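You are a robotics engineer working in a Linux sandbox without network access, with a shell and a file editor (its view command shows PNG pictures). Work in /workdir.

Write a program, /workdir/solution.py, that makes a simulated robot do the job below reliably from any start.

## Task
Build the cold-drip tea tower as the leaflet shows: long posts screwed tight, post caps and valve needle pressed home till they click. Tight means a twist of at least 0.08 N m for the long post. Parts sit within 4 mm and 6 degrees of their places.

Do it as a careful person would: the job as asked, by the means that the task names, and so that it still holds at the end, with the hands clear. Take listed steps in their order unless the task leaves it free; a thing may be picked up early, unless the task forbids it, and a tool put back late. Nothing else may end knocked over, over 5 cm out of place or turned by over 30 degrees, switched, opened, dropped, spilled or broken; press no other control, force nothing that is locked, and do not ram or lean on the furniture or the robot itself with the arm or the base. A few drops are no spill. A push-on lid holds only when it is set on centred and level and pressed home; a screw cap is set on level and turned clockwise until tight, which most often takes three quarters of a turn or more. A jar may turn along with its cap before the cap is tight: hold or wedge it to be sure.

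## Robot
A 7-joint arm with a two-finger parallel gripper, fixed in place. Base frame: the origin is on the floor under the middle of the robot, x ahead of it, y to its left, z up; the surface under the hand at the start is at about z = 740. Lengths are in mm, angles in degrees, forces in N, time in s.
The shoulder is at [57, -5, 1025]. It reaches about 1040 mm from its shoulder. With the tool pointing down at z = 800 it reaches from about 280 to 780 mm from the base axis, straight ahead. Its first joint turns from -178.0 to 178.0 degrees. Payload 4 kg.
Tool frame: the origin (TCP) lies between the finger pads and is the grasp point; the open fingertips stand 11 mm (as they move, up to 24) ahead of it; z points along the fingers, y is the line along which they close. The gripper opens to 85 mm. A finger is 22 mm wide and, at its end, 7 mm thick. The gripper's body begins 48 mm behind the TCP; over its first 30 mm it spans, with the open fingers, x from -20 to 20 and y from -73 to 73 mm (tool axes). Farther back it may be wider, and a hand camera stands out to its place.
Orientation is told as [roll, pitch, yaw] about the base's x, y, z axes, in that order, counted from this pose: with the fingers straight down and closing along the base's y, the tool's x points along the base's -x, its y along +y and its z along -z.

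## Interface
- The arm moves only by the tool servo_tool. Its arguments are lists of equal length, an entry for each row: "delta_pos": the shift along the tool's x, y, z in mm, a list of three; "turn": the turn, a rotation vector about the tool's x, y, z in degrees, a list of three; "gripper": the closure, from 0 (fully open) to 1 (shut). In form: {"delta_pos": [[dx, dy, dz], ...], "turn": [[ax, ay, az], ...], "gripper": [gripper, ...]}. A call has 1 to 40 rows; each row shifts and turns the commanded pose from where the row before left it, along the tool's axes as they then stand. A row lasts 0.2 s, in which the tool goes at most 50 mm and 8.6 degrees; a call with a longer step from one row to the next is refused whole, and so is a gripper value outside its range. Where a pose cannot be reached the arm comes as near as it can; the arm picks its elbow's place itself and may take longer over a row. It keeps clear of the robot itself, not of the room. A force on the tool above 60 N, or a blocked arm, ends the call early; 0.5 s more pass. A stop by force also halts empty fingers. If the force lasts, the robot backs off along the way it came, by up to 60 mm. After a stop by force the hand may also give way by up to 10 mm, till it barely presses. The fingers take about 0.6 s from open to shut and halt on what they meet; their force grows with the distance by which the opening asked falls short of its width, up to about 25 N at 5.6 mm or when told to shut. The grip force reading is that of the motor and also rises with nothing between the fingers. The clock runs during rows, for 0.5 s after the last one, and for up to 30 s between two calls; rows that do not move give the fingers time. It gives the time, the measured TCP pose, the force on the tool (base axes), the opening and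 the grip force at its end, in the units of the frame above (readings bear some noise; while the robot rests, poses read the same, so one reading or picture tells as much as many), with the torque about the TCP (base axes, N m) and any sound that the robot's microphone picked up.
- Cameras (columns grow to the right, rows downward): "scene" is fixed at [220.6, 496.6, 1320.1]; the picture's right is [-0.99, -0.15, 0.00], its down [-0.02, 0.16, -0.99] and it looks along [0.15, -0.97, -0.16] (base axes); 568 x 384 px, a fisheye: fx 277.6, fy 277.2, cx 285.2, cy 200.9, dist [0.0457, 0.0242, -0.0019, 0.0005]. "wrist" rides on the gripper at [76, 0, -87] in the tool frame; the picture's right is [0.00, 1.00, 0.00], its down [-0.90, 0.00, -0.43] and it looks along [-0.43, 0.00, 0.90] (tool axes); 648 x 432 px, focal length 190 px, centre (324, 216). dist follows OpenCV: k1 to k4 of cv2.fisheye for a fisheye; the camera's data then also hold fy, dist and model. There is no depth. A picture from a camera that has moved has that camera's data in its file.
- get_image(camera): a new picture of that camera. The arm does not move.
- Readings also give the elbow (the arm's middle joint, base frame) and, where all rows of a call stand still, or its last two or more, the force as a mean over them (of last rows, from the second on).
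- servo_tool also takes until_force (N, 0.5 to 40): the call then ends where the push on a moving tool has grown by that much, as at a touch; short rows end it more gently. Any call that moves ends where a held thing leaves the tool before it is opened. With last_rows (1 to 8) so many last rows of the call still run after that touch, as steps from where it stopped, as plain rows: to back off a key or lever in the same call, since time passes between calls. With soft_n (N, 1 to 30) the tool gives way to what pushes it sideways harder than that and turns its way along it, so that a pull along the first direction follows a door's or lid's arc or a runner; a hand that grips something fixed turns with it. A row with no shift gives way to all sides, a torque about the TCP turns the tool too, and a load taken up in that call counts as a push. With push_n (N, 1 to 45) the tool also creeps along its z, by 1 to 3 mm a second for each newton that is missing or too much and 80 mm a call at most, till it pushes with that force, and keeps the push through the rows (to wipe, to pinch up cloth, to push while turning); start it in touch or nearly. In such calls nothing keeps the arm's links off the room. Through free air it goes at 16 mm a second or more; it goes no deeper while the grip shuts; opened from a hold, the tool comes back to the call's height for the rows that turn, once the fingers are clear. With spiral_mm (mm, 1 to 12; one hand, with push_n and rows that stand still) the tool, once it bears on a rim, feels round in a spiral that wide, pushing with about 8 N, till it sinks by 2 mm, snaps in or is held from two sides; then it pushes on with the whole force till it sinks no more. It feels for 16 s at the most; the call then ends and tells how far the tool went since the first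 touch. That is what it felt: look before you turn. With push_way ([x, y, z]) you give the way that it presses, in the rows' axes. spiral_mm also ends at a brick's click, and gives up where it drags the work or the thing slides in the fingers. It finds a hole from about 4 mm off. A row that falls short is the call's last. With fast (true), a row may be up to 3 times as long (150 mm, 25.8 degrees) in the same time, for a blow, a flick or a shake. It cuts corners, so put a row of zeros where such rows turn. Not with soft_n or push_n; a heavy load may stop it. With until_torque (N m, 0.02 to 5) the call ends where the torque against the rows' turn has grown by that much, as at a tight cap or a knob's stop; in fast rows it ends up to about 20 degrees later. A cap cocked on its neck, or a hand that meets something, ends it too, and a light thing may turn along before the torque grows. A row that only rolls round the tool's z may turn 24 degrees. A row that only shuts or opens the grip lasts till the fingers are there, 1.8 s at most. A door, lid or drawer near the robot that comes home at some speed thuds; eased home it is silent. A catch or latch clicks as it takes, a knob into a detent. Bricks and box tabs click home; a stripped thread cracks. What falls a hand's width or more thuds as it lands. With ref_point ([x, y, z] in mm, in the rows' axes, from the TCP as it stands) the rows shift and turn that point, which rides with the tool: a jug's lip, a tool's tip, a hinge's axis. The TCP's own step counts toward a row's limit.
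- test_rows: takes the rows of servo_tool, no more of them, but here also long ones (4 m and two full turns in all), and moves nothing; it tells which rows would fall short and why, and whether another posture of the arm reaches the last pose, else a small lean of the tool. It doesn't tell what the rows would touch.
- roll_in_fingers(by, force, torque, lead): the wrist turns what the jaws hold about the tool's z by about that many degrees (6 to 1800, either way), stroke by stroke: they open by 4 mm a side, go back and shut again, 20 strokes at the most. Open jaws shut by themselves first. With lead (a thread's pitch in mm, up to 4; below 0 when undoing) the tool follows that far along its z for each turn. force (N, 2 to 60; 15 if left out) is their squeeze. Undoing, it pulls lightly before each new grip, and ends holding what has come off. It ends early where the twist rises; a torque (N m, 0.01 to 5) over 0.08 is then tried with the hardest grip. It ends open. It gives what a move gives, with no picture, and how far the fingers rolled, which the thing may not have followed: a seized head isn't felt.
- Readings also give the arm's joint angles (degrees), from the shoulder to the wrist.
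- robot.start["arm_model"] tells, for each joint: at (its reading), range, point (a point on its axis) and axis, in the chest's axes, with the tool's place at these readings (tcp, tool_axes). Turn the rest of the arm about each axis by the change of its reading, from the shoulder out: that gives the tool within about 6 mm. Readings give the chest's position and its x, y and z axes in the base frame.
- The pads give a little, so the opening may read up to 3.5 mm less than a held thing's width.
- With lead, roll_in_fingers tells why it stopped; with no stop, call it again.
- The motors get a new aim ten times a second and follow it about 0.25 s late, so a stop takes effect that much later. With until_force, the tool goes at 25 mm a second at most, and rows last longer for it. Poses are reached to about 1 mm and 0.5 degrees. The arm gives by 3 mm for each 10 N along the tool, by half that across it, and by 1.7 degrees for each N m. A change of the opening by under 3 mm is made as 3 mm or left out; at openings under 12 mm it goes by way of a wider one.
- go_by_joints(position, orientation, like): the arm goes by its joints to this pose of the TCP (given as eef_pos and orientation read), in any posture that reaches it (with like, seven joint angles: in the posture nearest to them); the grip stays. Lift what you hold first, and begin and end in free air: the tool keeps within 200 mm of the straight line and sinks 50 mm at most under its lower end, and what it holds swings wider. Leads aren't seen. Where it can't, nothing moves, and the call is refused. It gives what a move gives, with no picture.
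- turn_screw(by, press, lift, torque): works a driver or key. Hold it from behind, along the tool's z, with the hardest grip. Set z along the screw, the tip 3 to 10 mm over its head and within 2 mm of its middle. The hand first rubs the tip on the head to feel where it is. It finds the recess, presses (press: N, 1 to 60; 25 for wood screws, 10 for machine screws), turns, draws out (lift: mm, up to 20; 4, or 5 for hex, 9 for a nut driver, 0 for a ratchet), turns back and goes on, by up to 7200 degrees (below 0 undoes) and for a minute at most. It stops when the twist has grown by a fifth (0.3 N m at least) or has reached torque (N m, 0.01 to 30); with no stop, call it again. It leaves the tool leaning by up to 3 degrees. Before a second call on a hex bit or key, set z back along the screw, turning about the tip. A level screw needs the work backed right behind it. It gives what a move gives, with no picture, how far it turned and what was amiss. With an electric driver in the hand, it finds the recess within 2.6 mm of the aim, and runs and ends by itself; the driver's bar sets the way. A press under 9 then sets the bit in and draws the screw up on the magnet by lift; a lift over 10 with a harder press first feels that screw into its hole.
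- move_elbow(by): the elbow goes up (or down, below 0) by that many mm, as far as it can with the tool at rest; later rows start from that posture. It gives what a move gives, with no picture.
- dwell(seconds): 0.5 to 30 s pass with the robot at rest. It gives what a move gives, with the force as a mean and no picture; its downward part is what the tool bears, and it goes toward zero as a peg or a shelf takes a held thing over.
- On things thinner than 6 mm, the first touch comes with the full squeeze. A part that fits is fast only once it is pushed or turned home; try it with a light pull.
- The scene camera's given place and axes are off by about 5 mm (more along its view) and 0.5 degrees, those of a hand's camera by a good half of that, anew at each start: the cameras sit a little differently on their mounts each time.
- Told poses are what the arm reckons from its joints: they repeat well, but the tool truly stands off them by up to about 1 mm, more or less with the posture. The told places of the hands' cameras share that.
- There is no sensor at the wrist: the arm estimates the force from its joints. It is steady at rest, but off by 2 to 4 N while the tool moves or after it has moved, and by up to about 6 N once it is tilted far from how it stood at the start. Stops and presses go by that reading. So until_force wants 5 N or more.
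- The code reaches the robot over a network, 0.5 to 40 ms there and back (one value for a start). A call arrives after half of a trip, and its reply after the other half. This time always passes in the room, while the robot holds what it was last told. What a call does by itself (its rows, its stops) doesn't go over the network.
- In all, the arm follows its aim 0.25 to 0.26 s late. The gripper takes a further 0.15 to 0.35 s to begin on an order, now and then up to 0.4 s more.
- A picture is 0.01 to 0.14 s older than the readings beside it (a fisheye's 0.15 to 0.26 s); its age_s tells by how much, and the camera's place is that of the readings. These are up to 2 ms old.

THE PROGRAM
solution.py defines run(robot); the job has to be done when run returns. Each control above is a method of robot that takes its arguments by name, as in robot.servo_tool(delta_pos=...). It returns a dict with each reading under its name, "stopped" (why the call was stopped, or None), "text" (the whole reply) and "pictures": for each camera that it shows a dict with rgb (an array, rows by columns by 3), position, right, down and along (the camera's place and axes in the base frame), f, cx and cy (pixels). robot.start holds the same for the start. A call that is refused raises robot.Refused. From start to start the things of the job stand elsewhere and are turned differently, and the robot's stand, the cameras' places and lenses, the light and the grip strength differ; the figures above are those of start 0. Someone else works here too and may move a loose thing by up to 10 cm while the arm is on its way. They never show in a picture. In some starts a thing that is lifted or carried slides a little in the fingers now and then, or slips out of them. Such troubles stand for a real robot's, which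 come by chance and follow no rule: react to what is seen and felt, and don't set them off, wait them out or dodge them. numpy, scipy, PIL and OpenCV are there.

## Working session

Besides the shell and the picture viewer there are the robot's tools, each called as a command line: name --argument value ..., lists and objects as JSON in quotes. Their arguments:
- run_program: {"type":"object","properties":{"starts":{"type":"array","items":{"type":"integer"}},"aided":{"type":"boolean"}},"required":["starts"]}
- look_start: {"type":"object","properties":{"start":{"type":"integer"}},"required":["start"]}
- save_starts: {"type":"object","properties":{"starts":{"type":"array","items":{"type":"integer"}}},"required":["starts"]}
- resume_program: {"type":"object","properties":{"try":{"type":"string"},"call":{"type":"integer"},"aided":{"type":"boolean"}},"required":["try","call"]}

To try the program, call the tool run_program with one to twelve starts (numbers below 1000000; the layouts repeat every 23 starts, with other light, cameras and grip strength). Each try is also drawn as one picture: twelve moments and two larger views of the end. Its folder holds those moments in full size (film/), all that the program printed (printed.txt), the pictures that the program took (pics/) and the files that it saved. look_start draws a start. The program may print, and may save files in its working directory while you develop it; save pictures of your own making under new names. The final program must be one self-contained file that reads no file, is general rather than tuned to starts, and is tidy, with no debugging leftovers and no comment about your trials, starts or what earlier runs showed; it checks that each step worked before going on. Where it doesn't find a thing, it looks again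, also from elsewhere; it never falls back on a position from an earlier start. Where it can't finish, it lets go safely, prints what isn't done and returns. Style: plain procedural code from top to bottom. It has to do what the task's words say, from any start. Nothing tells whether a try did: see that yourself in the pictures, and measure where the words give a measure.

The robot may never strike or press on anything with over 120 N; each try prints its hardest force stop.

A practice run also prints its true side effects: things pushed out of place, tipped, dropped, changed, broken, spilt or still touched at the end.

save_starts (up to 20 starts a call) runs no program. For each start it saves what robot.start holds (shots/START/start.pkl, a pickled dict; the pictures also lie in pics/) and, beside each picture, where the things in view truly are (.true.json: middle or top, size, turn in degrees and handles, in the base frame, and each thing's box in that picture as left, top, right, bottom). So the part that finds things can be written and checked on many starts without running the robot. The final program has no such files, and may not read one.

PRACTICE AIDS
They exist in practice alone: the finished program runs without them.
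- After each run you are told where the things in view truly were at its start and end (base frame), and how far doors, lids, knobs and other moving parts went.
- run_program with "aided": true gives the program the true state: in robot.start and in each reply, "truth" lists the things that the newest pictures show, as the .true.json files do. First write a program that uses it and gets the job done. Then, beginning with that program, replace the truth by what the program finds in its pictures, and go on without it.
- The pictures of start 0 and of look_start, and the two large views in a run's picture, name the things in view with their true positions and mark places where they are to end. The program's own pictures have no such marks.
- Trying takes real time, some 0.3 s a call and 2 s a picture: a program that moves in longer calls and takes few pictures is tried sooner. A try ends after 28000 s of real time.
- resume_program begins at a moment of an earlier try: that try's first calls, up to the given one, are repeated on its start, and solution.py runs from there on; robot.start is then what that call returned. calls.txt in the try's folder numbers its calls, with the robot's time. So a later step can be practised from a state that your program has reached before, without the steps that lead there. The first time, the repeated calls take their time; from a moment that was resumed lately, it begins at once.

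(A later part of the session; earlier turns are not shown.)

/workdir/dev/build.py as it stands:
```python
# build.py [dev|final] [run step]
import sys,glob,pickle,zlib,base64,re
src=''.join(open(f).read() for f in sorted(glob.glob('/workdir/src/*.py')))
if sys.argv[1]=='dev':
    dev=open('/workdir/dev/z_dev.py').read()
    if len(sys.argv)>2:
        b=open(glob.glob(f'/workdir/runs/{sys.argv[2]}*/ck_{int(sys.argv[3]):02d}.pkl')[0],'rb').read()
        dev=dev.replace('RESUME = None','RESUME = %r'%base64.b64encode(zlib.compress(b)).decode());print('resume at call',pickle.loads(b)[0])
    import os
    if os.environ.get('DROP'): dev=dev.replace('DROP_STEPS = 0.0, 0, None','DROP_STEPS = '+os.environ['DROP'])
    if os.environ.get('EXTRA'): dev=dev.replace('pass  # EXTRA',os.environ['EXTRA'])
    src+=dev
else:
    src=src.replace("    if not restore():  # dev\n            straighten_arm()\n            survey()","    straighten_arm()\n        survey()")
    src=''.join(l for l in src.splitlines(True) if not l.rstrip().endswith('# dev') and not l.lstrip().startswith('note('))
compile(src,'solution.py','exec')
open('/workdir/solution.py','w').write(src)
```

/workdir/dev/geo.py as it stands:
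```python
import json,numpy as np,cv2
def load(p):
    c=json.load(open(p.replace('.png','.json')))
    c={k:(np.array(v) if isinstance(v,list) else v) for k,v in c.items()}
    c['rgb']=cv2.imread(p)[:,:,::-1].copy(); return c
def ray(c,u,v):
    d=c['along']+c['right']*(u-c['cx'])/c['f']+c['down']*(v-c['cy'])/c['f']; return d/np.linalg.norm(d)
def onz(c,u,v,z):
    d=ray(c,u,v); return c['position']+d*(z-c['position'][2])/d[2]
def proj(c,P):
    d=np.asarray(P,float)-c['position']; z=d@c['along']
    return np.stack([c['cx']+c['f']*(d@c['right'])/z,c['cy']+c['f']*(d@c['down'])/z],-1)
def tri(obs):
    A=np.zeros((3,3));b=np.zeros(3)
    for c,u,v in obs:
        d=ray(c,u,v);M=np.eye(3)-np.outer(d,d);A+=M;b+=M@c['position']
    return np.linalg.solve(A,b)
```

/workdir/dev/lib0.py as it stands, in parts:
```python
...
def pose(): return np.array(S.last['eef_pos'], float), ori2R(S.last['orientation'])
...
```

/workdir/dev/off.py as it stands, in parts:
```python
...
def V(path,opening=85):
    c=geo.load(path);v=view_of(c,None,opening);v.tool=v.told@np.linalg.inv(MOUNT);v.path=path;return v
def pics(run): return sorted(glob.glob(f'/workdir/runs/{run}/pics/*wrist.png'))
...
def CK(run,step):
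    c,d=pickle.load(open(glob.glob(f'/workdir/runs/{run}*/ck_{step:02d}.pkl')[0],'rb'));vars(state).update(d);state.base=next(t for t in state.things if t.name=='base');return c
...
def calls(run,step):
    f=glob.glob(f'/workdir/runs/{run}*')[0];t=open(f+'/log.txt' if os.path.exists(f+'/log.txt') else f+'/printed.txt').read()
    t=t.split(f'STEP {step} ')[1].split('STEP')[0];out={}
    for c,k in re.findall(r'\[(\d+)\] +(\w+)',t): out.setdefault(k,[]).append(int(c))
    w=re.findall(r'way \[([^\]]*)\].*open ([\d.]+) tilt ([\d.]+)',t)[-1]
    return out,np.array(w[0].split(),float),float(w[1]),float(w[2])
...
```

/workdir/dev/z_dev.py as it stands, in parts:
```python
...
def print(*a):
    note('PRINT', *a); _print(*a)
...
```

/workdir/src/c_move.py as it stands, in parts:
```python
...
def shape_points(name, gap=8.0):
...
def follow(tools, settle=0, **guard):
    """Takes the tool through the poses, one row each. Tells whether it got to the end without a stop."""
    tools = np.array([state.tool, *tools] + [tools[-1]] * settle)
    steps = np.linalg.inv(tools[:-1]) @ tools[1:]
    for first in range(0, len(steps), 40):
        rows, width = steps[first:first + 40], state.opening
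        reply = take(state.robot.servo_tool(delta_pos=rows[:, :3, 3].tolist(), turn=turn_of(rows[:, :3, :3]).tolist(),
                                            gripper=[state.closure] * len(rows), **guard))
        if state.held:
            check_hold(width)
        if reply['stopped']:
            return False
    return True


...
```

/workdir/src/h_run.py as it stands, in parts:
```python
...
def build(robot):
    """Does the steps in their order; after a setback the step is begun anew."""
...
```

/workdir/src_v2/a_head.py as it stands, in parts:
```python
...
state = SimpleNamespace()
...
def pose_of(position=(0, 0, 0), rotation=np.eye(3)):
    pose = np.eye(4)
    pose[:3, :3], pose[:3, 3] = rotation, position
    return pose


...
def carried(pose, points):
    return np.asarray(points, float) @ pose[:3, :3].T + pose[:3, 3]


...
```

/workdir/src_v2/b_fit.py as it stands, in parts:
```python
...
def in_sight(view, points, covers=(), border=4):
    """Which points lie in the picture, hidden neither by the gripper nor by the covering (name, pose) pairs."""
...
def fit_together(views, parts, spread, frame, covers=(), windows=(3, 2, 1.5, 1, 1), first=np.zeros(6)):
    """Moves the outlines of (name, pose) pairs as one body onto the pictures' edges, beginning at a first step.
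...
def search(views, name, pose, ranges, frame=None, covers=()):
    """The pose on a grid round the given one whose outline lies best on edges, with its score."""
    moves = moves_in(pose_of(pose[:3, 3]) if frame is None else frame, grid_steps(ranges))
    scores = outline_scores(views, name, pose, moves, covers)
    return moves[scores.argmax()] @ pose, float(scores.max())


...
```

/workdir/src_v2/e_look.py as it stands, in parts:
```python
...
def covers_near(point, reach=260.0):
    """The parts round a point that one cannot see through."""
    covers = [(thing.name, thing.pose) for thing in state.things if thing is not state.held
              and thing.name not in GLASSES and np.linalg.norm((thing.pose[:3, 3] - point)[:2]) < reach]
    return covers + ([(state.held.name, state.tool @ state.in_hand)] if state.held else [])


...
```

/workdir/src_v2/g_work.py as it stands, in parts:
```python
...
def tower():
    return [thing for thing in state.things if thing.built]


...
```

resume_program --try "073_start233" --call 588

```text
start 233: the program ran to its end; ended at 1991 s after 461 calls; force stops 0; side effects: none; picture: runs/075_start233/film.png
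truly, at the start (base frame, mm): tower base middle [581.0, -85.0, 757.0], turned -92.0 degrees; short post middle [456.0, 308.0, 791.0], turned 103.0 degrees; short post middle [505.0, 320.0, 791.0], turned 103.0 degrees; short post middle [553.0, 331.0, 791.0], turned 103.0 degrees; shelf ring middle [443.0, 135.0, 747.0], turned 111.0 degrees; shelf ring middle [638.0, 157.0, 747.0], turned 164.0 degrees; glass carafe middle [485.0, -257.0, 779.0], turned 8.0 degrees; carafe funnel middle [383.0, -39.0, 748.0], turned 131.0 degrees; short leaf glass middle [688.0, -249.0, 776.0], turned -61.0 degrees; tall water glass middle [693.0, -571.0, 787.0], turned -22.0 degrees; stemmed leaf filter middle [526.0, -499.0, 777.0], turned 129.0 degrees; drip spreader middle [376.0, -301.0, 748.0], turned -25.0 degrees; ice grid middle [806.0, -227.0, 773.0], turned -99.0 degrees; wooden lid middle [474.0, -416.0, 748.0], turned 77.0 degrees; long post middle [445.0, 355.0, 827.0], turned 103.0 degrees; post cap middle [391.0, -169.0, 750.0], turned 43.0 degrees
truly, at the end (base frame, mm): tower base middle [578.0, -85.0, 757.0], turned -91.0 degrees; short post middle [644.0, -86.0, 959.0], turned 62.0 degrees; short post middle [546.0, -27.0, 959.0], turned 69.0 degrees; shelf ring middle [578.0, -86.0, 987.0], turned 149.0 degrees; shelf ring middle [577.0, -85.0, 906.0], turned 149.0 degrees; glass carafe middle [578.0, -85.0, 803.0], turned -23.0 degrees; carafe funnel middle [577.0, -85.0, 843.0], turned 67.0 degrees; short leaf glass middle [577.0, -85.0, 894.0], turned -47.0 degrees; tall water glass middle [577.0, -86.0, 1003.0], turned -91.0 degrees; drip spreader middle [576.0, -85.0, 932.0], turned 13.0 degrees; ice grid middle [577.0, -85.0, 1031.0], turned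 -114.0 degrees; wooden lid middle [577.0, -86.0, 1052.0], turned 111.0 degrees; long post middle [644.0, -86.0, 845.0], turned 49.0 degrees; post cap middle [544.0, -141.0, 1005.0], turned 103.0 degrees; long post middle [546.0, -27.0, 845.0], turned 70.0 degrees; post cap middle [644.0, -86.0, 1005.0], turned 25.0 degrees
Trouble: the ice grid is not where it was
Trouble: the ice grid slipped out of the fingers
Trouble: the ice grid does not go into its seat
Trouble: the ice grid does not go into its seat
Trouble: the ice grid does not go into its seat
END done 20 cpu 359 time 1990.7 MB 228
```

```bash
cd /workdir && sed -E 's/ +/ /g' runs/075_start233/log.txt | cut -c1-200 | grep -v -E "^\[[0-9]+\] (tower \[|at |bearer)" | head -150
```

```text
[542] guess ice grid [ 849. -146. 756.] 106 0.65
[542] found again [('ice grid', array([ 849., -146., 756.]), 106, 63, 0.59)]
[542] ASIDE ice grid [ 834.47 -174.55 765.23 25.08 49.04] [639.13 181.91 765.23 -54.05 10.57] 106.0 room -10.55
[542] way [ 834.47 -174.55 765.23 25.08 49.04] merit -19.2 open 33 tilt 124.0 terms [-10.29 797.74 776.24 79.65 14.19 -17.46]
[545] hover [-2.15 0.73 -0. ]
[548] close [ 0.29 -0.38 0. ] 0.12 off [-0.5 -0.44 -0.08 0.29 0.09 -0. ]
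[550] PRINT Trouble: the ice grid is not where it was
[567] guess ice grid [800. -52. 756.] 106 0.7
[567] found again [('ice grid', array([800., -52., 756.]), 106, 114, 0.77)]
[567] PUSH [812.95 -80.89 765.23 -22.7 50.18] 40 225 [ -4.02 692.49 770.07 73.36 33.53 -10.02]
[594] guess ice grid [809. -52. 756.] 106 0.78
[594] found again [('ice grid', array([810., -52., 756.]), 106, 107, 0.75)]
[594] ASIDE ice grid [818.81 -82.53 765.23 -16.08 52.68] [650.28 125.42 765.23 -38.67 39.21] 106.0 room -8.21
[594] way [818.81 -82.53 765.23 -16.08 52.68] merit -9.19 open 33 tilt 104.0 terms [ -4.37 749.52 778.23 113.94 1.88 -9.68]
[597] hover [-0.11 -0.29 0. ]
[600] close [-0.28 -0.31 -0. ] 0.47 off [ 0.96 1.63 -0.08 -0.23 0.22 -0.08]
[602] width 14.7
[602] in hand [ 0.12 0. 0.21 -0. 0.15 0. ]
[606] held [-0.07 -0.17 -0.02 0.01 0.01 -0. ] 0.51 free [ 0.13 -0.31 -2.47 0.01 -1.79 -0. ] 0.66
[606] SLID
[611] short 4.13 [0.93 0.25] [2.1, 0.8, -0.5] [-0.09, 0.41, -0.03]
[631] guess ice grid [629. 150. 756.] 106 0.68
[631] found again [('ice grid', array([629., 150., 756.]), 106, 136, 0.66)]
[631] ASIDE ice grid [652.22 128.09 765.23 -39.88 37.98] [629.25 149.97 740. 0. 0. ] 0.0 room 14.94
[631] way [652.22 128.09 765.23 -39.88 37.98] merit -10.58 open 33 tilt 56.0 terms [ 15.15 586.24 776.08 121.25 -42.74 -25.94]
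[635] hover [-0.78 -0.14 0. ]
[640] close [-1.2 1.2 0. ] 0.62 off [-1.05 0.57 0.33 0.08 -0.26 -0.06]
[642] width 14.7
[642] in hand [ 1.21 -0. -0.79 0. -0.3 -0. ]
[649] SOUND heard: thud
[649] STOP stopped in row 5: the held thing left the tool; the commanded pose is now the measured one
[650] PRINT Trouble: the ice grid slipped out of the fingers
[673] guess ice grid [561. 31. 773.] 0 0.86
[673] found again [('ice grid', array([562., 32., 773.]), 0, -170, 0.9)]
[673] way [561.62 31.61 740. -0. -0. ] merit 2.83 open 33 tilt 32.0 terms [ 4.35 505.19 818.61 68.15 -29.7 11.91]
[683] hover [-0.49 0.21 -0. ]
[687] close [-0.44 -0.43 -0. ] 0.75 off [ 0.03 0.83 0.09 -0.01 -0.01 -0.03]
[688] width 14.7
[688] in hand [-0.47 -0. 0.05 -0. 0. -0. ]
[699] held [ 0.84 -0.45 0.33 0.14 0.69 -0. ] 0.67 free [-0.43 -0.4 0.84 0.23 2.33 -0. ] 0.78
[699] SLID
[701] held [-0.1 0.01 0.08 0.08 0.06 -0. ] 0.77 free [-0.26 0.03 0.15 0.11 0.16 -0. ] 0.77
[705] short 79.98 [-0.14 -0.02] [2.8, -0.2, 1.7] [0.02, 0.59, 0.24]
[708] held [-0.09 0.06 0.03 0.04 0.05 0. ] 0.78 free [-0.22 0.07 0.08 0.06 0.14 0. ] 0.79
[712] short 80.05 [0.13 0.62] [1.8, 1.3, 2.0] [-0.12, 0.46, 0.24]
[715] held [-0.04 0.03 0.02 0.01 0.03 0. ] 0.78 free [-0.09 0.02 0.02 0.01 0.08 0. ] 0.79
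[719] short 79.82 [ 0.21 -0.36] [2.5, 1.0, 1.7] [-0.1, 0.6, 0.25]
[722] held [-0.05 0.01 0.01 0.02 0.01 0. ] 0.8 free [-0.08 0.02 -0.13 0.03 0.25 -0. ] 0.78
[726] short 80.04 [0.16 0.18] [3.3, 1.4, 1.4] [0.07, 0.57, 0.31]
[729] held [ 0.03 0.02 -0.06 -0.02 0.03 0. ] 0.78 free [ 0.07 0.02 -0.12 -0.02 0.08 0. ] 0.78
[733] short 80.2 [0.34 0.15] [2.5, 0.5, 1.5] [-0.04, 0.55, 0.21]
[736] held [-0. -0.01 0.03 0.01 0. -0. ] 0.78 free [-0.06 -0.01 0.06 0.01 0.03 -0. ] 0.79
[740] short 79.97 [-0.52 -0.28] [2.8, 1.2, 2.7] [-0.23, 0.48, 0.19]
[742] PRINT Trouble: the ice grid does not go into its seat
[743] held [-0.01 0.01 -0.01 0.01 0. 0. ] 0.8 free [-0. 0.02 -0.03 0.02 0.02 0. ] 0.79
[743] tight goal [19.77 -0.3 ]
[752] held [ 0.03 -0.04 -0.01 -0.01 0.15 -0. ] 0.77 free [-0.08 -0.04 -0.06 -0.02 0.36 -0. ] 0.78
[758] short -0.22 [ 0.67 -1.22] [3.0, -0.6, 0.5] [-0.13, 0.48, -0.24]
[761] way [561.36 30.18 740. -0. 0. ] merit 4.56 open 33 tilt 32.0 terms [ 4.19 504.83 818.61 68.31 -29.73 11.83]
[764] hover [ 0.12 2.2 -0. ]
[768] close [-0.17 -0.23 -0. ] 0.76 off [-0.12 0.27 0.45 0.04 0. 0.44]
[769] width 14.7
[769] in hand [-0.04 -0. 0.38 0. 0. 0. ]
[775] held [ 0.57 0.12 0.25 -0.06 0.61 0. ] 0.51 free [-0.55 0.09 0.65 -0.26 2.45 0. ] 0.77
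[775] SLID
[777] held [-0.08 0.01 -0.03 -0.1 0.1 0. ] 0.78 free [-0.27 -0.06 -0. -0.16 0.26 -0. ] 0.75
[781] short 79.81 [-0.68 -0.63] [4.0, 0.0, 0.3] [-0.04, 0.59, -0.37]
[784] held [-0.03 -0.1 0.01 -0.05 0.02 -0. ] 0.79 free [-0.09 -0.13 0.03 -0.08 0.06 -0. ] 0.79
[788] short 79.81 [-0.38 0.6 ] [3.1, -1.8, -0.2] [0.12, 0.4, -0.28]
[791] held [-0.09 -0.03 0.01 -0.04 0.02 -0. ] 0.76 free [-0.2 -0.06 0.03 -0.06 0.1 -0. ] 0.75
[795] short 79.9 [-0.02 0.11] [2.7, 0.6, -0.1] [-0.09, 0.28, -0.22]
[798] held [-0. -0.03 -0.01 -0.02 0.02 -0. ] 0.76 free [-0.06 -0.05 -0.02 -0.04 0.08 -0. ] 0.75
[802] short 79.28 [-1.04 -0.6 ] [6.4, -0.1, -2.1] [-0.19, 0.82, -0.41]
[805] held [ 0.01 -0.06 -0.02 -0.03 -0. -0. ] 0.76 free [-0.01 -0.09 -0.03 -0.05 -0. -0. ] 0.76
[809] short 79.82 [-0.24 -0.56] [2.6, -0.5, -1.2] [-0.28, 0.27, -0.19]
[812] held [-0.01 -0.02 0. -0.02 0.04 -0. ] 0.75 free [-0.04 -0.03 0.01 -0.04 0.09 -0. ] 0.75
[817] short 51.66 [-1.32 0.05] [2.8, -0.3, -0.6] [-0.04, 0.42, -0.14]
[819] PRINT Trouble: the ice grid does not go into its seat
[820] held [ 0. -0.05 0.02 0.03 0.08 -0. ] 0.76 free [-0.12 -0.05 0.04 0.04 0.18 -0. ] 0.76
[820] tight goal [19.96 -0.3 ]
[825] held [-0.03 -0.03 -0.04 0.05 0.03 -0. ] 0.79 free [-0.07 -0.02 -0.05 0.07 0.08 -0. ] 0.78
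[831] short -0.16 [ 1.13 -1.02] [3.5, 0.6, 0.2] [0.0, 0.51, -0.16]
[834] way [562.44 31.13 740. -0. 0. ] merit 3.7 open 33 tilt 32.0 terms [ 4.29 505.98 818.61 68.21 -29.71 11.88]
[837] hover [-0.05 0.95 -0. ]
[841] close [-0.07 0.3 -0. ] 0.7 off [-0.41 0.88 0.2 0.15 0.38 -0.21]
[842] width 14.7
[842] in hand [ 0.47 0. -0.08 0. 0.4 -0. ]
[853] held [ 0.09 -0.18 0.17 0.04 0.41 -0. ] 0.69 free [-1.21 -0.18 0.77 0.01 1.8 -0. ] 0.81
[853] SLID
[855] held [-0.09 -0.05 -0. -0.02 0.09 -0. ] 0.81 free [-0.22 -0.05 -0.05 -0.03 0.29 -0. ] 0.81
[859] short 79.78 [-0.03 0.81] [3.6, 1.3, 3.7] [-0.15, 0.68, 0.29]
[862] held [ 0. 0. -0.03 -0. 0.07 0. ] 0.79 free [ 0. 0. -0.13 0. 0.19 0. ] 0.76
[866] short 79.8 [0.14 0.37] [2.9, 0.5, 1.7] [-0.07, 0.58, 0.32]
[869] held [-0.09 0.03 0.03 -0.01 0.05 0. ] 0.81 free [-0.23 0.04 0.06 -0.01 0.16 0. ] 0.8
[873] short 80.07 [-0.12 0.94] [2.5, 1.0, 2.2] [-0.1, 0.52, 0.09]
[876] held [-0.07 0.02 0.02 -0.02 0.08 0. ] 0.81 free [-0.19 0.01 -0.04 -0.03 0.26 0. ] 0.8
[880] short 79.95 [0.11 0.2 ] [3.1, 2.1, 2.9] [-0.34, 0.57, 0.36]
[883] held [ 0. -0.02 0.01 -0.01 -0.02 -0. ] 0.79 free [-0.02 -0.03 0.01 -0.02 0. -0. ] 0.79
[888] short 51.65 [-0.23 0.4 ] [3.8, 1.9, 1.8] [-0.16, 0.65, 0.14]
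[891] held [ 0.22 0.25 0.02 -0.15 0.25 0. ] 0.77 free [ 0.09 0.16 -0.11 -0.25 0.62 0. ] 0.82
[895] short 79.89 [0.34 0.55] [3.1, 2.5, 3.0] [-0.23, 0.64, 0.18]
[897] PRINT Trouble: the ice grid does not go into its seat
[898] held [-0.03 -0.04 0.01 -0.08 0.12 -0. ] 0.74 free [-0.09 -0.13 -0.24 -0.15 0.52 0. ] 0.76
[898] tight goal [20.39 -0.3 ]
[909] held [-0.17 -0.12 -0.14 -0.06 0.08 -0. ] 0.82 free [-0.34 -0.16 -0.15 -0.1 0.28 -0. ] 0.82
[915] short -0.35 [0.06 0.16] [3.2, 0.0, 0.3] [-0.11, 0.42, -0.25]
[918] way [562.39 32.54 740. -0. 0. ] merit 2.23 open 33 tilt 20.0 terms [ 4.12 503.21 818.78 93.37 -19.97 -1.18]
[921] hover [-0.89 0.95 -0. ]
[924] close [-0.04 -0.18 0. ] 0.87 off [-0.75 -0.15 -0.19 0.01 -0.2 -0.01]
[926] width 14.3
[926] in hand [ 1.11 -0. 0.12 0. -0.2 0. ]
[930] held [-0.34 -0.06 0.11 -0.11 -0.01 -0. ] 0.85 free [-0.66 -0.09 0.33 -0.15 0.17 -0. ] 0.83
[934] short 79.89 [-0.05 -0.01] [1.7, 1.2, 0.7] [-0.19, 0.49, 0.02]
[937] held [-0.2 -0.04 0.12 -0.05 0.05 -0. ] 0.84 free [-0.49 -0.05 0.32 -0.08 0.24 -0. ] 0.84
[941] short 79.87 [-0.3 -0. ] [1.3, 0.6, -0.2] [-0.08, 0.25, -0.22]
[944] held [-0.05 -0.02 0.06 -0.04 0.09 -0. ] 0.83 free [-0.2 -0.03 0.15 -0.06 0.21 -0. ] 0.83
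[948] short 79.82 [-0.39 -0.38] [2.1, -0.9, -0.2] [0.04, 0.37, -0.04]
[951] held [-0.17 -0.02 0.1 -0.02 0.03 -0. ] 0.83 free [-0.38 -0.02 0.24 -0.03 0.16 -0. ] 0.82
[957] short -0.37 [ 0.06 -0.97] [3.7, 1.2, 0.1] [-0.18, 0.59, -0.12]
[958] centred [1.27 1.5 0. ] [0.15 0.08] [2.8, 0.6, 0.3]
[962] seated [-0.63 0.29] 0.77 off seat [-0.14 0.61]
[962] STEP 19 lid
[964] way [ 474.57 -416.51 740. 0. 0. ] merit 19.96 open 78 tilt 0.0 terms [-45.13 587.66 766.69 0.13 -0. 0. ]
[967] hover [-0.58 0.56 0. ]
[970] close [ 0.03 0.37 -0. ] 0.83 off [ 0.12 -0.29 0.69 0.18 0.21 -0.13]
[971] width 60.1
[971] in hand [-0.7 -0. 0.61 0. 0.2 -0. ]
[975] held [ 0.61 -0.19 0.04 -0.01 0.01 0. ] 0.86 free [ 0.76 -0.2 -0.17 -0.02 0.26 0. ] 0.87
[981] short 0.06 [-0.4 -0.28] [2.4, 0.8, 1.2] [-0.1, 0.53, 0.04]
[985] seated [-0.53 -0.1 ] 0.92 off seat [-1.37 0.23]
[986] PRINT END done 20 cpu 359 time 1990.7 MB 228
```

View /workdir/runs/075_start233/film.png

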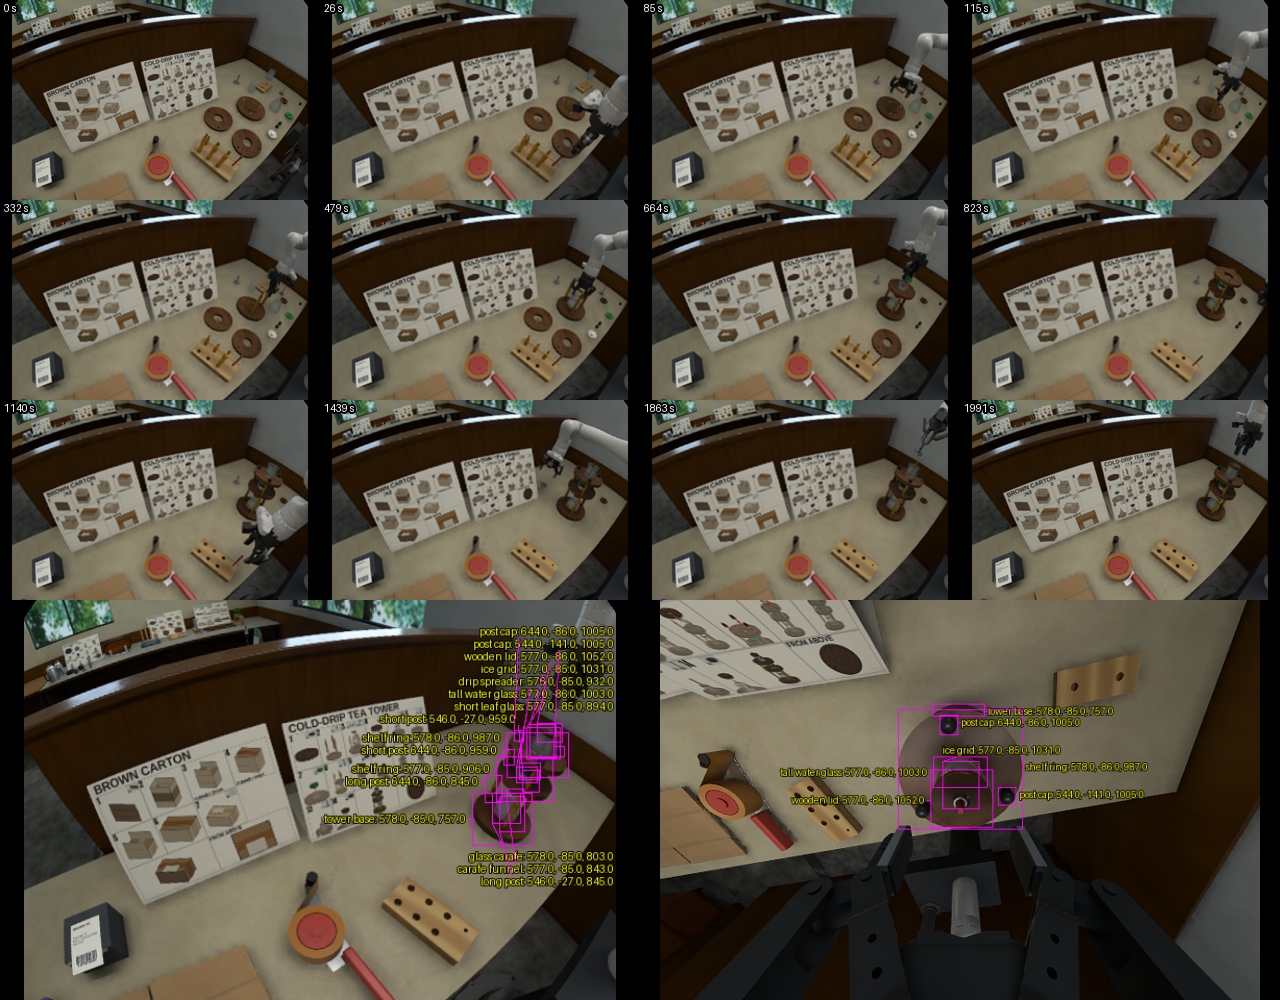

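```bash
cd /workdir && sed -E 's/ +/ /g' runs/075_start233/log.txt | grep -E "^\[[0-9]+\] (tower|bearer|elbow|at )" | sed -n '1,24p;100,140p' | cut -c1-150; awk '$1>=543 && $1<=552 || $1>=568 && $1<=576 || $1>=595 && $1<=606' runs/075_start233/moves.txt | sed -E 's/servo_tool//; s/, /,/g' | cut -c1-230
```

```text
[610] at 6.0 [ 0.02 -0.1 -0.27 -0.11 0.05 0.2 ]
[699] tower [-2.12 -0.18 0.36 -0.2 0.13 0.83] 0.56
[699] bearer [-0.82 -1.46] 0.52 [-1.06 -2.11] 0.72 FAR
[701] tower [ 0.01 0.38 0.31 -0.32 0.19 0.09] 0.77
[701] bearer [0.04 0.01] 0.64 [ 0.02 -0.06] 0.67 
[704] at 82 [ 0.8 0.19 -0.25 -0.04 0.13 0.16]
[708] tower [-0.22 -0.45 0.1 -0.31 0.13 0. ] 0.73
[708] bearer [-0.03 -0.11] 0.66 [-0.05 -0.22] 0.68 
[711] at 82 [ 0.03 1.12 -0.65 0.05 -0.04 0.3 ]
[715] tower [ 0.07 0.19 0.37 -0.36 0.15 -0.02] 0.75
[715] bearer [0.01 0.08] 0.65 [-0. -0.02] 0.67 
[718] at 82 [ 0.82 0.1 0.22 -0.11 -0.08 0.16]
[722] tower [ 0.06 0.11 0.11 -0.34 0.15 -0.01] 0.73
[722] bearer [-0.03 -0.13] 0.66 [-0.03 -0.23] 0.66 
[725] at 82 [ 0.36 0.39 -0.49 -0.13 -0.09 -0.23]
[729] tower [-0.06 -0.01 0.3 -0.39 0.16 0. ] 0.74
[729] bearer [0. 0.02] 0.64 [-0.01 -0.03] 0.65 
[732] at 82 [ 0.55 0.04 0. 0.07 -0.06 -0.28]
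[736] tower [-0.05 -0.09 0.3 -0.38 0.14 0. ] 0.74
[736] bearer [ 0.02 -0.01] 0.68 [ 0. -0.07] 0.68 
[739] at 82 [ 0.6 -0.09 0.77 0.1 0.01 -0.22]
[756] at 6.0 [ 0.42 0.24 -0.8 -0. -0.15 0.04]
[775] tower [-0.22 -0.59 0.22 0.25 -0.06 0.01] 0.56
[775] bearer [ 0.29 -0.38] 0.41 [-0.62 3.78] 0.59 FAR
543  31 1279.8 [844.7,-142.2,877.4] [14.9,16.9,-108.5] J [-18.1,70.7,-11.5,20.1,-5.0,73.4,85.9] E [434.9,-128.9,1164.9] F [0.1,0.3,0.8] 85.1 None []
544  1 1281.8 [844.7,-142.2,877.4] [14.9,16.9,-108.5] J [-18.1,70.7,-11.5,20.1,-5.0,73.5,85.8] E [434.9,-128.9,1164.9] F [0.2,0.2,0.8] 33.2 None []
546  2 1282.9 [844.5,-142.2,869.3] [14.8,16.9,-110.0] J [-18.1,70.1,-11.2,23.1,-4.9,70.8,84.5] E [433.9,-128.2,1169.0] F [1.8,1.0,0.3] 33.2 None []
547  20 1287.4 [845.3,-141.8,776.3] [15.3,16.8,-110.4] J [-18.8,73.8,-11.6,32.1,-4.9,57.8,86.5] E [440.1,-135.1,1143.0] F [1.9,1.6,1.2] 33.2 None []
549  1 1288.2 [845.4,-141.8,776.7] [15.4,16.8,-110.4] J [-18.8,73.8,-11.6,32.1,-4.9,57.8,86.5] E [440.0,-135.0,1143.8] F [2.0,1.7,1.0] 33.2 None []
550  12 1291.2 [843.8,-142.4,877.3] [15.4,17.3,-110.4] J [-18.5,68.6,-11.7,25.1,-4.8,69.5,84.1] E [428.9,-128.9,1179.0] F [2.4,0.3,0.0] 33.2 None []
551  12 1294.1 [795.8,-114.7,940.9] [10.3,-10.5,-54.5] J [-12.1,57.4,-11.8,35.6,11.1,73.0,131.5] E [405.1,-79.9,1251.8] F [2.1,0.3,-0.2] 33.2 None []
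552  1 1295.5 [795.7,-114.6,940.4] [10.3,-10.5,-54.5] J [-12.1,57.5,-11.8,35.5,11.1,73.0,131.5] E [405.1,-79.9,1251.8] F [1.6,0.2,0.3] 85.1 None []
568  1 1353.4 [771.3,-18.2,875.8] [10.8,-10.5,-47.2] J [-7.3,53.6,-13.7,56.4,13.3,56.1,128.3] E [395.0,-48.2,1275.1] F [2.4,-0.1,1.6] 0.0 None []
569  8 1355.7 [773.0,62.9,903.9] [14.2,19.9,-76.6] J [-10.9,59.4,-19.5,43.0,-6.1,70.0,104.5] E [413.1,-73.9,1241.0] F [3.5,0.8,0.7] 0.0 None []
570  8 1358.0 [758.2,-11.3,889.9] [0.4,35.2,-107.3] J [-22.8,62.4,-21.7,45.3,-16.9,71.4,90.5] E [400.0,-149.9,1222.0] F [3.0,1.7,1.2] 0.0 None []
571  2 1358.9 [750.4,-47.9,880.2] [-0.1,35.1,-110.8] J [-26.3,62.1,-21.4,47.7,-17.3,69.9,91.2] E [390.1,-168.9,1224.0] F [2.2,1.8,0.5] 0.0 None []
572  1 1359.6 [750.4,-47.9,880.2] [-0.1,35.1,-110.7] J [-26.3,62.1,-21.4,47.7,-17.2,70.0,91.3] E [389.9,-168.9,1223.0] F [2.4,1.8,0.4] 0.0 None []
573  28 1365.8 [749.9,-49.0,769.8] [-0.1,35.1,-110.8] J [-26.9,70.5,-21.9,50.9,-16.8,60.4,97.1] E [409.9,-184.0,1167.0] F [2.5,0.0,1.3] 0.0 None []
574  14 1369.1 [788.3,-62.7,771.2] [-0.1,34.6,-110.7] J [-23.7,77.1,-20.3,33.1,-15.7,70.5,93.7] E [433.0,-170.1,1121.1] F [1.7,1.0,1.1] 0.0 None []
575  8 1371.2 [787.1,-62.0,835.0] [-0.2,34.6,-110.8] J [-23.6,72.2,-20.4,32.3,-15.7,75.2,90.6] E [424.1,-166.0,1155.8] F [3.6,1.2,0.5] 0.0 None []
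576  6 1373.0 [783.8,-61.0,881.2] [-0.1,34.6,-110.8] J [-23.5,69.0,-20.6,30.9,-15.7,79.1,88.2] E [416.8,-162.1,1178.0] F [3.3,1.0,-0.1] 0.0 None []
595  7 1438.5 [807.9,-56.7,877.0] [9.8,-2.0,-70.6] J [-7.4,66.2,-9.9,26.8,7.2,77.6,112.7] E [441.1,-55.1,1194.9] F [3.3,3.0,0.2] 85.1 None []
596  1 1440.3 [808.2,-56.4,877.1] [9.8,-2.1,-70.6] J [-7.3,66.3,-9.9,26.7,7.2,77.6,112.7] E [440.9,-54.0,1194.9] F [1.7,2.0,0.9] 32.8 None []
598  2 1442.2 [808.2,-56.3,868.6] [9.8,-2.1,-70.6] J [-7.4,66.5,-9.9,27.8,7.2,76.3,112.6] E [440.9,-55.1,1194.1] F [2.0,-0.3,0.6] 32.8 None []
599  20 1446.7 [806.6,-58.9,777.8] [9.4,-2.4,-70.6] J [-7.8,70.4,-9.6,35.8,8.0,64.7,112.1] E [452.0,-59.1,1167.2] F [1.9,1.2,0.2] 32.8 None []
601  2 1447.7 [806.9,-57.8,778.3] [9.4,-2.4,-70.6] J [-7.7,70.5,-9.6,35.5,8.0,64.9,112.0] E [452.1,-58.9,1166.0] F [2.9,0.6,-0.7] 32.8 None []
602  1 1449.0 [806.8,-57.8,778.4] [9.4,-2.4,-70.6] J [-7.7,70.5,-9.6,35.5,8.0,64.9,112.0] E [452.1,-58.9,1166.0] F [3.6,1.2,-0.7] 14.7 None []
603  4 1450.4 [807.9,-57.6,790.6] [9.4,-2.4,-70.6] J [-7.6,69.9,-9.6,34.6,8.0,66.4,112.0] E [450.0,-57.9,1171.1] F [1.9,0.5,-1.0] 14.7 None []
604  6 1452.1 [807.9,-57.3,877.1] [9.4,-2.4,-70.6] J [-7.1,66.6,-9.9,25.9,7.7,78.3,112.6] E [442.1,-52.9,1192.8] F [3.5,0.3,0.6] 14.7 None []
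605  17 1456.1 [630.3,144.5,799.2] [-0.1,-2.0,-45.2] J [8.7,51.9,-12.4,73.9,14.2,54.9,110.3] E [387.0,44.2,1285.9] F [3.3,1.7,-1.6] 14.7 None []
```

```bash
cd /workdir && awk '$1>=632 && $1<=652' runs/075_start233/moves.txt | sed -E 's/servo_tool//; s/, /,/g' | cut -c1-200; cat > dev/z6.py <<'E'
exec(open('/workdir/dev/off.py').read())
CK('074',18)
P=pics('075_start233');P.sort(key=lambda p:int(os.path.basename(p).split('_')[0]))
calls_=[int(l.split()[0]) for l in open('/workdir/runs/075_start233/calls.txt') if 'get_image' in l]
print(len(P),len(calls_),calls_[-1],[os.path.basename(p) for p in P[:3]])
n=min(len(P)-1,len(calls_))
for c,p in list(zip(calls_[-n:],P[-n:])):
    c=c-588+525
    if not 526<c<705: continue
    v=V(p);frame=pose_of([*state.base.pose[:2,3],760])
    if in_sight(v,carried(state.base.pose,shape_points('base'))).mean()<.3: continue
    parts=[t for t in tower() if t.name in('base','long post')]
    step,share=fit_together([v],[(t.name,t.pose) for t in parts],np.array([3,3,.3,.1,.1,1]),frame,covers_near(frame[:3,3]),(4,3,2,1.5,1,1))
    if share>.55: print(c,v.tool[:3,3].round(),step[[0,1,5]],round(share,2))
E
python dev/z6.py
```

```text
632  8 1504.9 [617.5,157.4,876.5] [-2.6,-38.9,-38.8] J [33.2,42.2,-2.5,92.1,54.6,51.5,67.5] E [299.1,150.2,1337.0] F [2.5,-0.4,-1.2] 85.1 None []
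633  3 1506.0 [626.1,153.6,878.3] [0.1,-49.8,-43.9] J [41.4,45.9,4.6,93.6,62.9,53.7,52.2] E [289.8,196.0,1316.9] F [3.7,0.1,-1.2] 85.1 None []
634  1 1507.3 [627.0,153.4,878.2] [0.1,-49.8,-43.8] J [41.4,46.0,4.6,93.5,62.9,53.7,52.3] E [291.0,196.1,1316.9] F [3.4,0.1,-0.9] 33.2 None []
636  2 1508.4 [626.2,152.5,870.9] [0.3,-50.3,-44.0] J [41.9,46.8,5.1,94.1,63.9,53.1,50.5] E [292.1,201.1,1311.9] F [3.6,0.1,-0.3] 33.7 None []
637  8 1510.6 [624.8,153.2,835.6] [0.3,-50.3,-44.0] J [42.6,50.6,6.1,94.6,65.9,50.8,45.8] E [303.1,216.9,1291.0] F [2.5,-1.4,0.0] 33.2 None []
638  8 1512.7 [626.0,153.6,801.0] [-0.6,-49.9,-43.3] J [43.2,54.7,7.5,93.9,66.4,48.5,43.4] E [314.1,232.1,1266.9] F [3.0,-2.5,-1.3] 33.7 None []
639  6 1514.4 [624.8,152.7,775.7] [0.2,-49.8,-43.9] J [43.8,57.5,8.3,94.1,68.1,46.5,39.5] E [320.0,242.1,1250.0] F [2.4,0.2,-0.6] 33.2 None []
641  2 1515.4 [625.6,153.9,776.8] [0.2,-49.7,-43.9] J [43.7,57.4,8.2,93.9,68.0,46.6,39.8] E [320.0,241.0,1251.1] F [2.2,0.8,-1.5] 33.2 None []
642  1 1516.5 [625.6,153.9,776.6] [0.2,-49.7,-43.9] J [43.7,57.4,8.2,93.9,68.0,46.6,39.8] E [320.0,241.0,1251.1] F [2.1,0.7,-1.4] 14.7 None []
643  4 1517.9 [625.2,153.7,788.9] [0.2,-49.7,-43.9] J [43.5,55.9,7.9,94.2,67.4,47.3,41.1] E [317.3,236.0,1259.8] F [1.9,-0.5,-2.4] 14.7 None []
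644  6 1519.6 [624.6,154.0,878.6] [0.3,-49.7,-44.0] J [42.0,45.8,5.2,93.9,62.6,53.3,52.2] E [288.1,197.9,1318.0] F [2.1,-0.9,0.0] 14.7 None []
645  8 1521.8 [624.8,155.9,905.6] [19.7,-46.0,-74.3] J [42.9,44.7,6.8,88.8,55.3,58.0,40.3] E [281.0,198.1,1322.9] F [2.3,-0.7,-0.9] 14.7 None []
646  8 1523.9 [625.3,158.0,901.4] [38.1,-32.8,-109.5] J [45.1,47.8,11.2,82.7,47.3,61.8,17.0] E [284.1,217.1,1307.0] F [2.1,-0.4,0.0] 14.7 None []
647  8 1526.1 [625.4,160.0,896.9] [47.5,-15.8,-136.2] J [47.7,51.7,16.7,76.5,40.0,66.1,-6.8] E [286.8,240.9,1284.0] F [2.8,-0.9,-0.5] 14.7 None []
648  8 1528.2 [626.2,162.4,893.8] [49.5,2.8,-158.7] J [49.2,55.6,22.0,69.7,32.3,71.1,-29.3] E [292.0,259.9,1260.0] F [2.0,-1.0,-1.2] 14.7 None []
649  8 1529.4 [625.6,164.3,890.1] [48.8,15.6,-172.7] J [50.7,58.6,26.2,65.9,28.0,73.9,-45.1] E [293.0,275.1,1241.9] F [2.7,-1.2,-0.4] 0.0 stopped in row 5: the held thing left the tool; the commanded 
650  1 1530.6 [625.7,164.3,890.2] [48.8,15.6,-172.6] J [50.7,58.6,26.2,65.9,28.0,73.9,-45.1] E [293.0,275.1,1241.9] F [2.9,-1.3,-0.4] 22.9 None []
651  8 1532.7 [615.3,136.7,920.3] [21.4,28.7,147.1] J [46.0,48.6,29.7,70.7,14.0,69.7,-68.4] E [285.0,225.0,1300.0] F [2.2,0.3,-1.4] 22.9 None []
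652  8 1534.9 [602.0,109.9,950.9] [-1.0,19.6,103.0] J [39.8,40.8,33.5,73.5,-1.6,69.9,-89.6] E [276.9,172.9,1341.1] F [3.5,-1.7,-1.5] 22.9 None []
93 217 1048 ['630_wrist.png', '632_wrist.png', '635_wrist.png']
527 [ 773. -152.  941.] [-1.43 -0.07  0.12] 0.76
534 [787. -48. 940.] [-1.17 -0.72 -0.37] 0.75
553 [ 795. -115.  941.] [-0.79 -0.6  -0.13] 0.77
559 [ 773. -211.  941.] [-1.44 -0.09  0.21] 0.74
567 [770. -18. 876.] [-1.19 -0.92 -0.03] 0.71
580 [769. -27. 990.] [-1.14 -0.8  -0.27] 0.61
586 [ 759. -124.  990.] [-1.47 -1.07 -0.07] 0.69
594 [780. -19. 927.] [-1.02 -0.71 -0.22] 0.67
597 [807. -57. 877.] [-1.52 -0.93 -0.11] 0.66
606 [630. 144. 799.] [-0.23  0.34  0.52] 0.93
617 [593. 163. 939.] [-0.96 -0.37 -0.01] 0.79
619 [689. 185. 941.] [-1.11 -1.32  0.04] 0.7
621 [710.  88. 940.] [-1.6  -0.85 -0.12] 0.8
623 [614.  67. 990.] [-1.23  0.22  0.  ] 1.0
627 [669. 127. 876.] [-1.26 -0.7   0.43] 0.73
631 [591. 173. 877.] [-0.82 -0.34  0.05] 0.85
635 [626. 154. 878.] [-1.65 -0.38 -0.03] 0.75
640 [624. 153. 775.] [-0.17  2.67 -0.23] 0.66
656 [585.  77. 990.] [-1.53  0.27 -0.17] 0.89
658 [682. 103. 940.] [-1.47 -0.62  0.02] 0.79
660 [658. 198. 939.] [-1.11 -1.33  0.08] 0.66
662 [561. 174. 941.] [-1.27 -0.52  0.04] 0.75
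664 [527.  61. 944.] [-0.87 -0.49  0.12] 0.71
666 [641.  70. 942.] [-0.91 -0.54  0.43] 0.77
668 [540.  69. 944.] [-0.84 -0.11  0.27] 0.81
673 [477.  56. 893.] [-0.4  -0.17 -0.06] 0.69
683 [564.  39. 879.] [-1.08 -0.06  0.23] 0.69
687 [562.  39. 819.] [-1.42 -0.27  0.1 ] 0.55
```

```bash
cd /workdir && python - <<'E'
import glob,re,collections
H=collections.defaultdict(list)
for f in sorted(glob.glob('runs/0[5-7]*/log.txt')):
    t=open(f).read()
    for m in re.finditer(r'STEP (\d+) ([a-z ]+)\n(.*?)(?=\[\d+\] STEP|\Z)',t,re.S):
        body=m.group(3)
        for part in body.split(' way ')[1:]:
            tilt=float(re.search(r'tilt ([\d.]+)',part).group(1));s=[float(x) for x in re.findall(r'short (-?[\d.]+)',part)]
            if s and re.search(r'tower|seated',part) : H[m.group(2),0 if tilt<5 else 10 if tilt<15 else 20 if tilt<25 else 32].append(len(s))
for k in sorted(H): print(k,len(H[k]),sorted(collections.Counter(H[k]).items()))
E
```

```text
('cap', 0) 143 [(1, 143)]
('cap', 10) 41 [(1, 41)]
('cap', 20) 7 [(1, 7)]
('cap', 32) 8 [(1, 8)]
('carafe', 0) 64 [(1, 64)]
('carafe', 20) 8 [(1, 8)]
('filter', 0) 66 [(1, 66)]
('filter', 10) 5 [(1, 5)]
('funnel', 0) 56 [(1, 56)]
('funnel', 10) 1 [(1, 1)]
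('funnel', 20) 15 [(1, 15)]
('ice grid', 0) 47 [(1, 46), (2, 1)]
('ice grid', 10) 9 [(1, 9)]
('ice grid', 20) 5 [(1, 5)]
('leaf glass', 0) 36 [(1, 36)]
('leaf glass', 10) 18 [(1, 18)]
('leaf glass', 32) 21 [(1, 21)]
('lid', 0) 46 [(1, 46)]
('lid', 10) 14 [(1, 14)]
('long post', 0) 158 [(1, 157), (5, 1)]
('long post', 10) 66 [(1, 63), (4, 2), (11, 1)]
('long post', 20) 5 [(1, 5)]
('long post', 32) 4 [(1, 3), (2, 1)]
('needle', 0) 50 [(1, 41), (2, 3), (3, 2), (4, 1), (5, 1), (6, 1), (7, 1)]
('needle', 10) 12 [(1, 10), (2, 2)]
('needle', 20) 7 [(1, 7)]
('needle', 32) 4 [(1, 3), (2, 1)]
('ring', 0) 143 [(1, 142), (2, 1)]
('short post', 0) 199 [(1, 196), (2, 2), (11, 1)]
('short post', 10) 20 [(1, 19), (2, 1)]
('short post', 32) 2 [(1, 2)]
('spreader', 0) 57 [(1, 57)]
('spreader', 10) 10 [(1, 10)]
('spreader', 32) 4 [(1, 4)]
('water glass', 0) 37 [(1, 37)]
('water glass', 10) 8 [(1, 8)]
('water glass', 20) 13 [(1, 11), (2, 1), (3, 1)]
('water glass', 32) 10 [(1, 10)]
```

```bash
cd /workdir && python - <<'E'
p='dev/build.py';s=open(p).read()
s=s.replace("    src+=dev\n","    src+=dev+os.environ.get('TAIL','')+'\\n'\n");open(p,'w').write(s)
E
TAIL='
_holds_of = holds_of
def holds_of(name, fallen):
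    holds = _holds_of(name, fallen)
    return [h for h in holds if h[1] >= 32] if name == "ice grid" and not fallen and state.done == 18 else holds
' DROP='0.25, 11, (7, 13, 14, 15)' python dev/build.py dev
```

```text
(no output)
```

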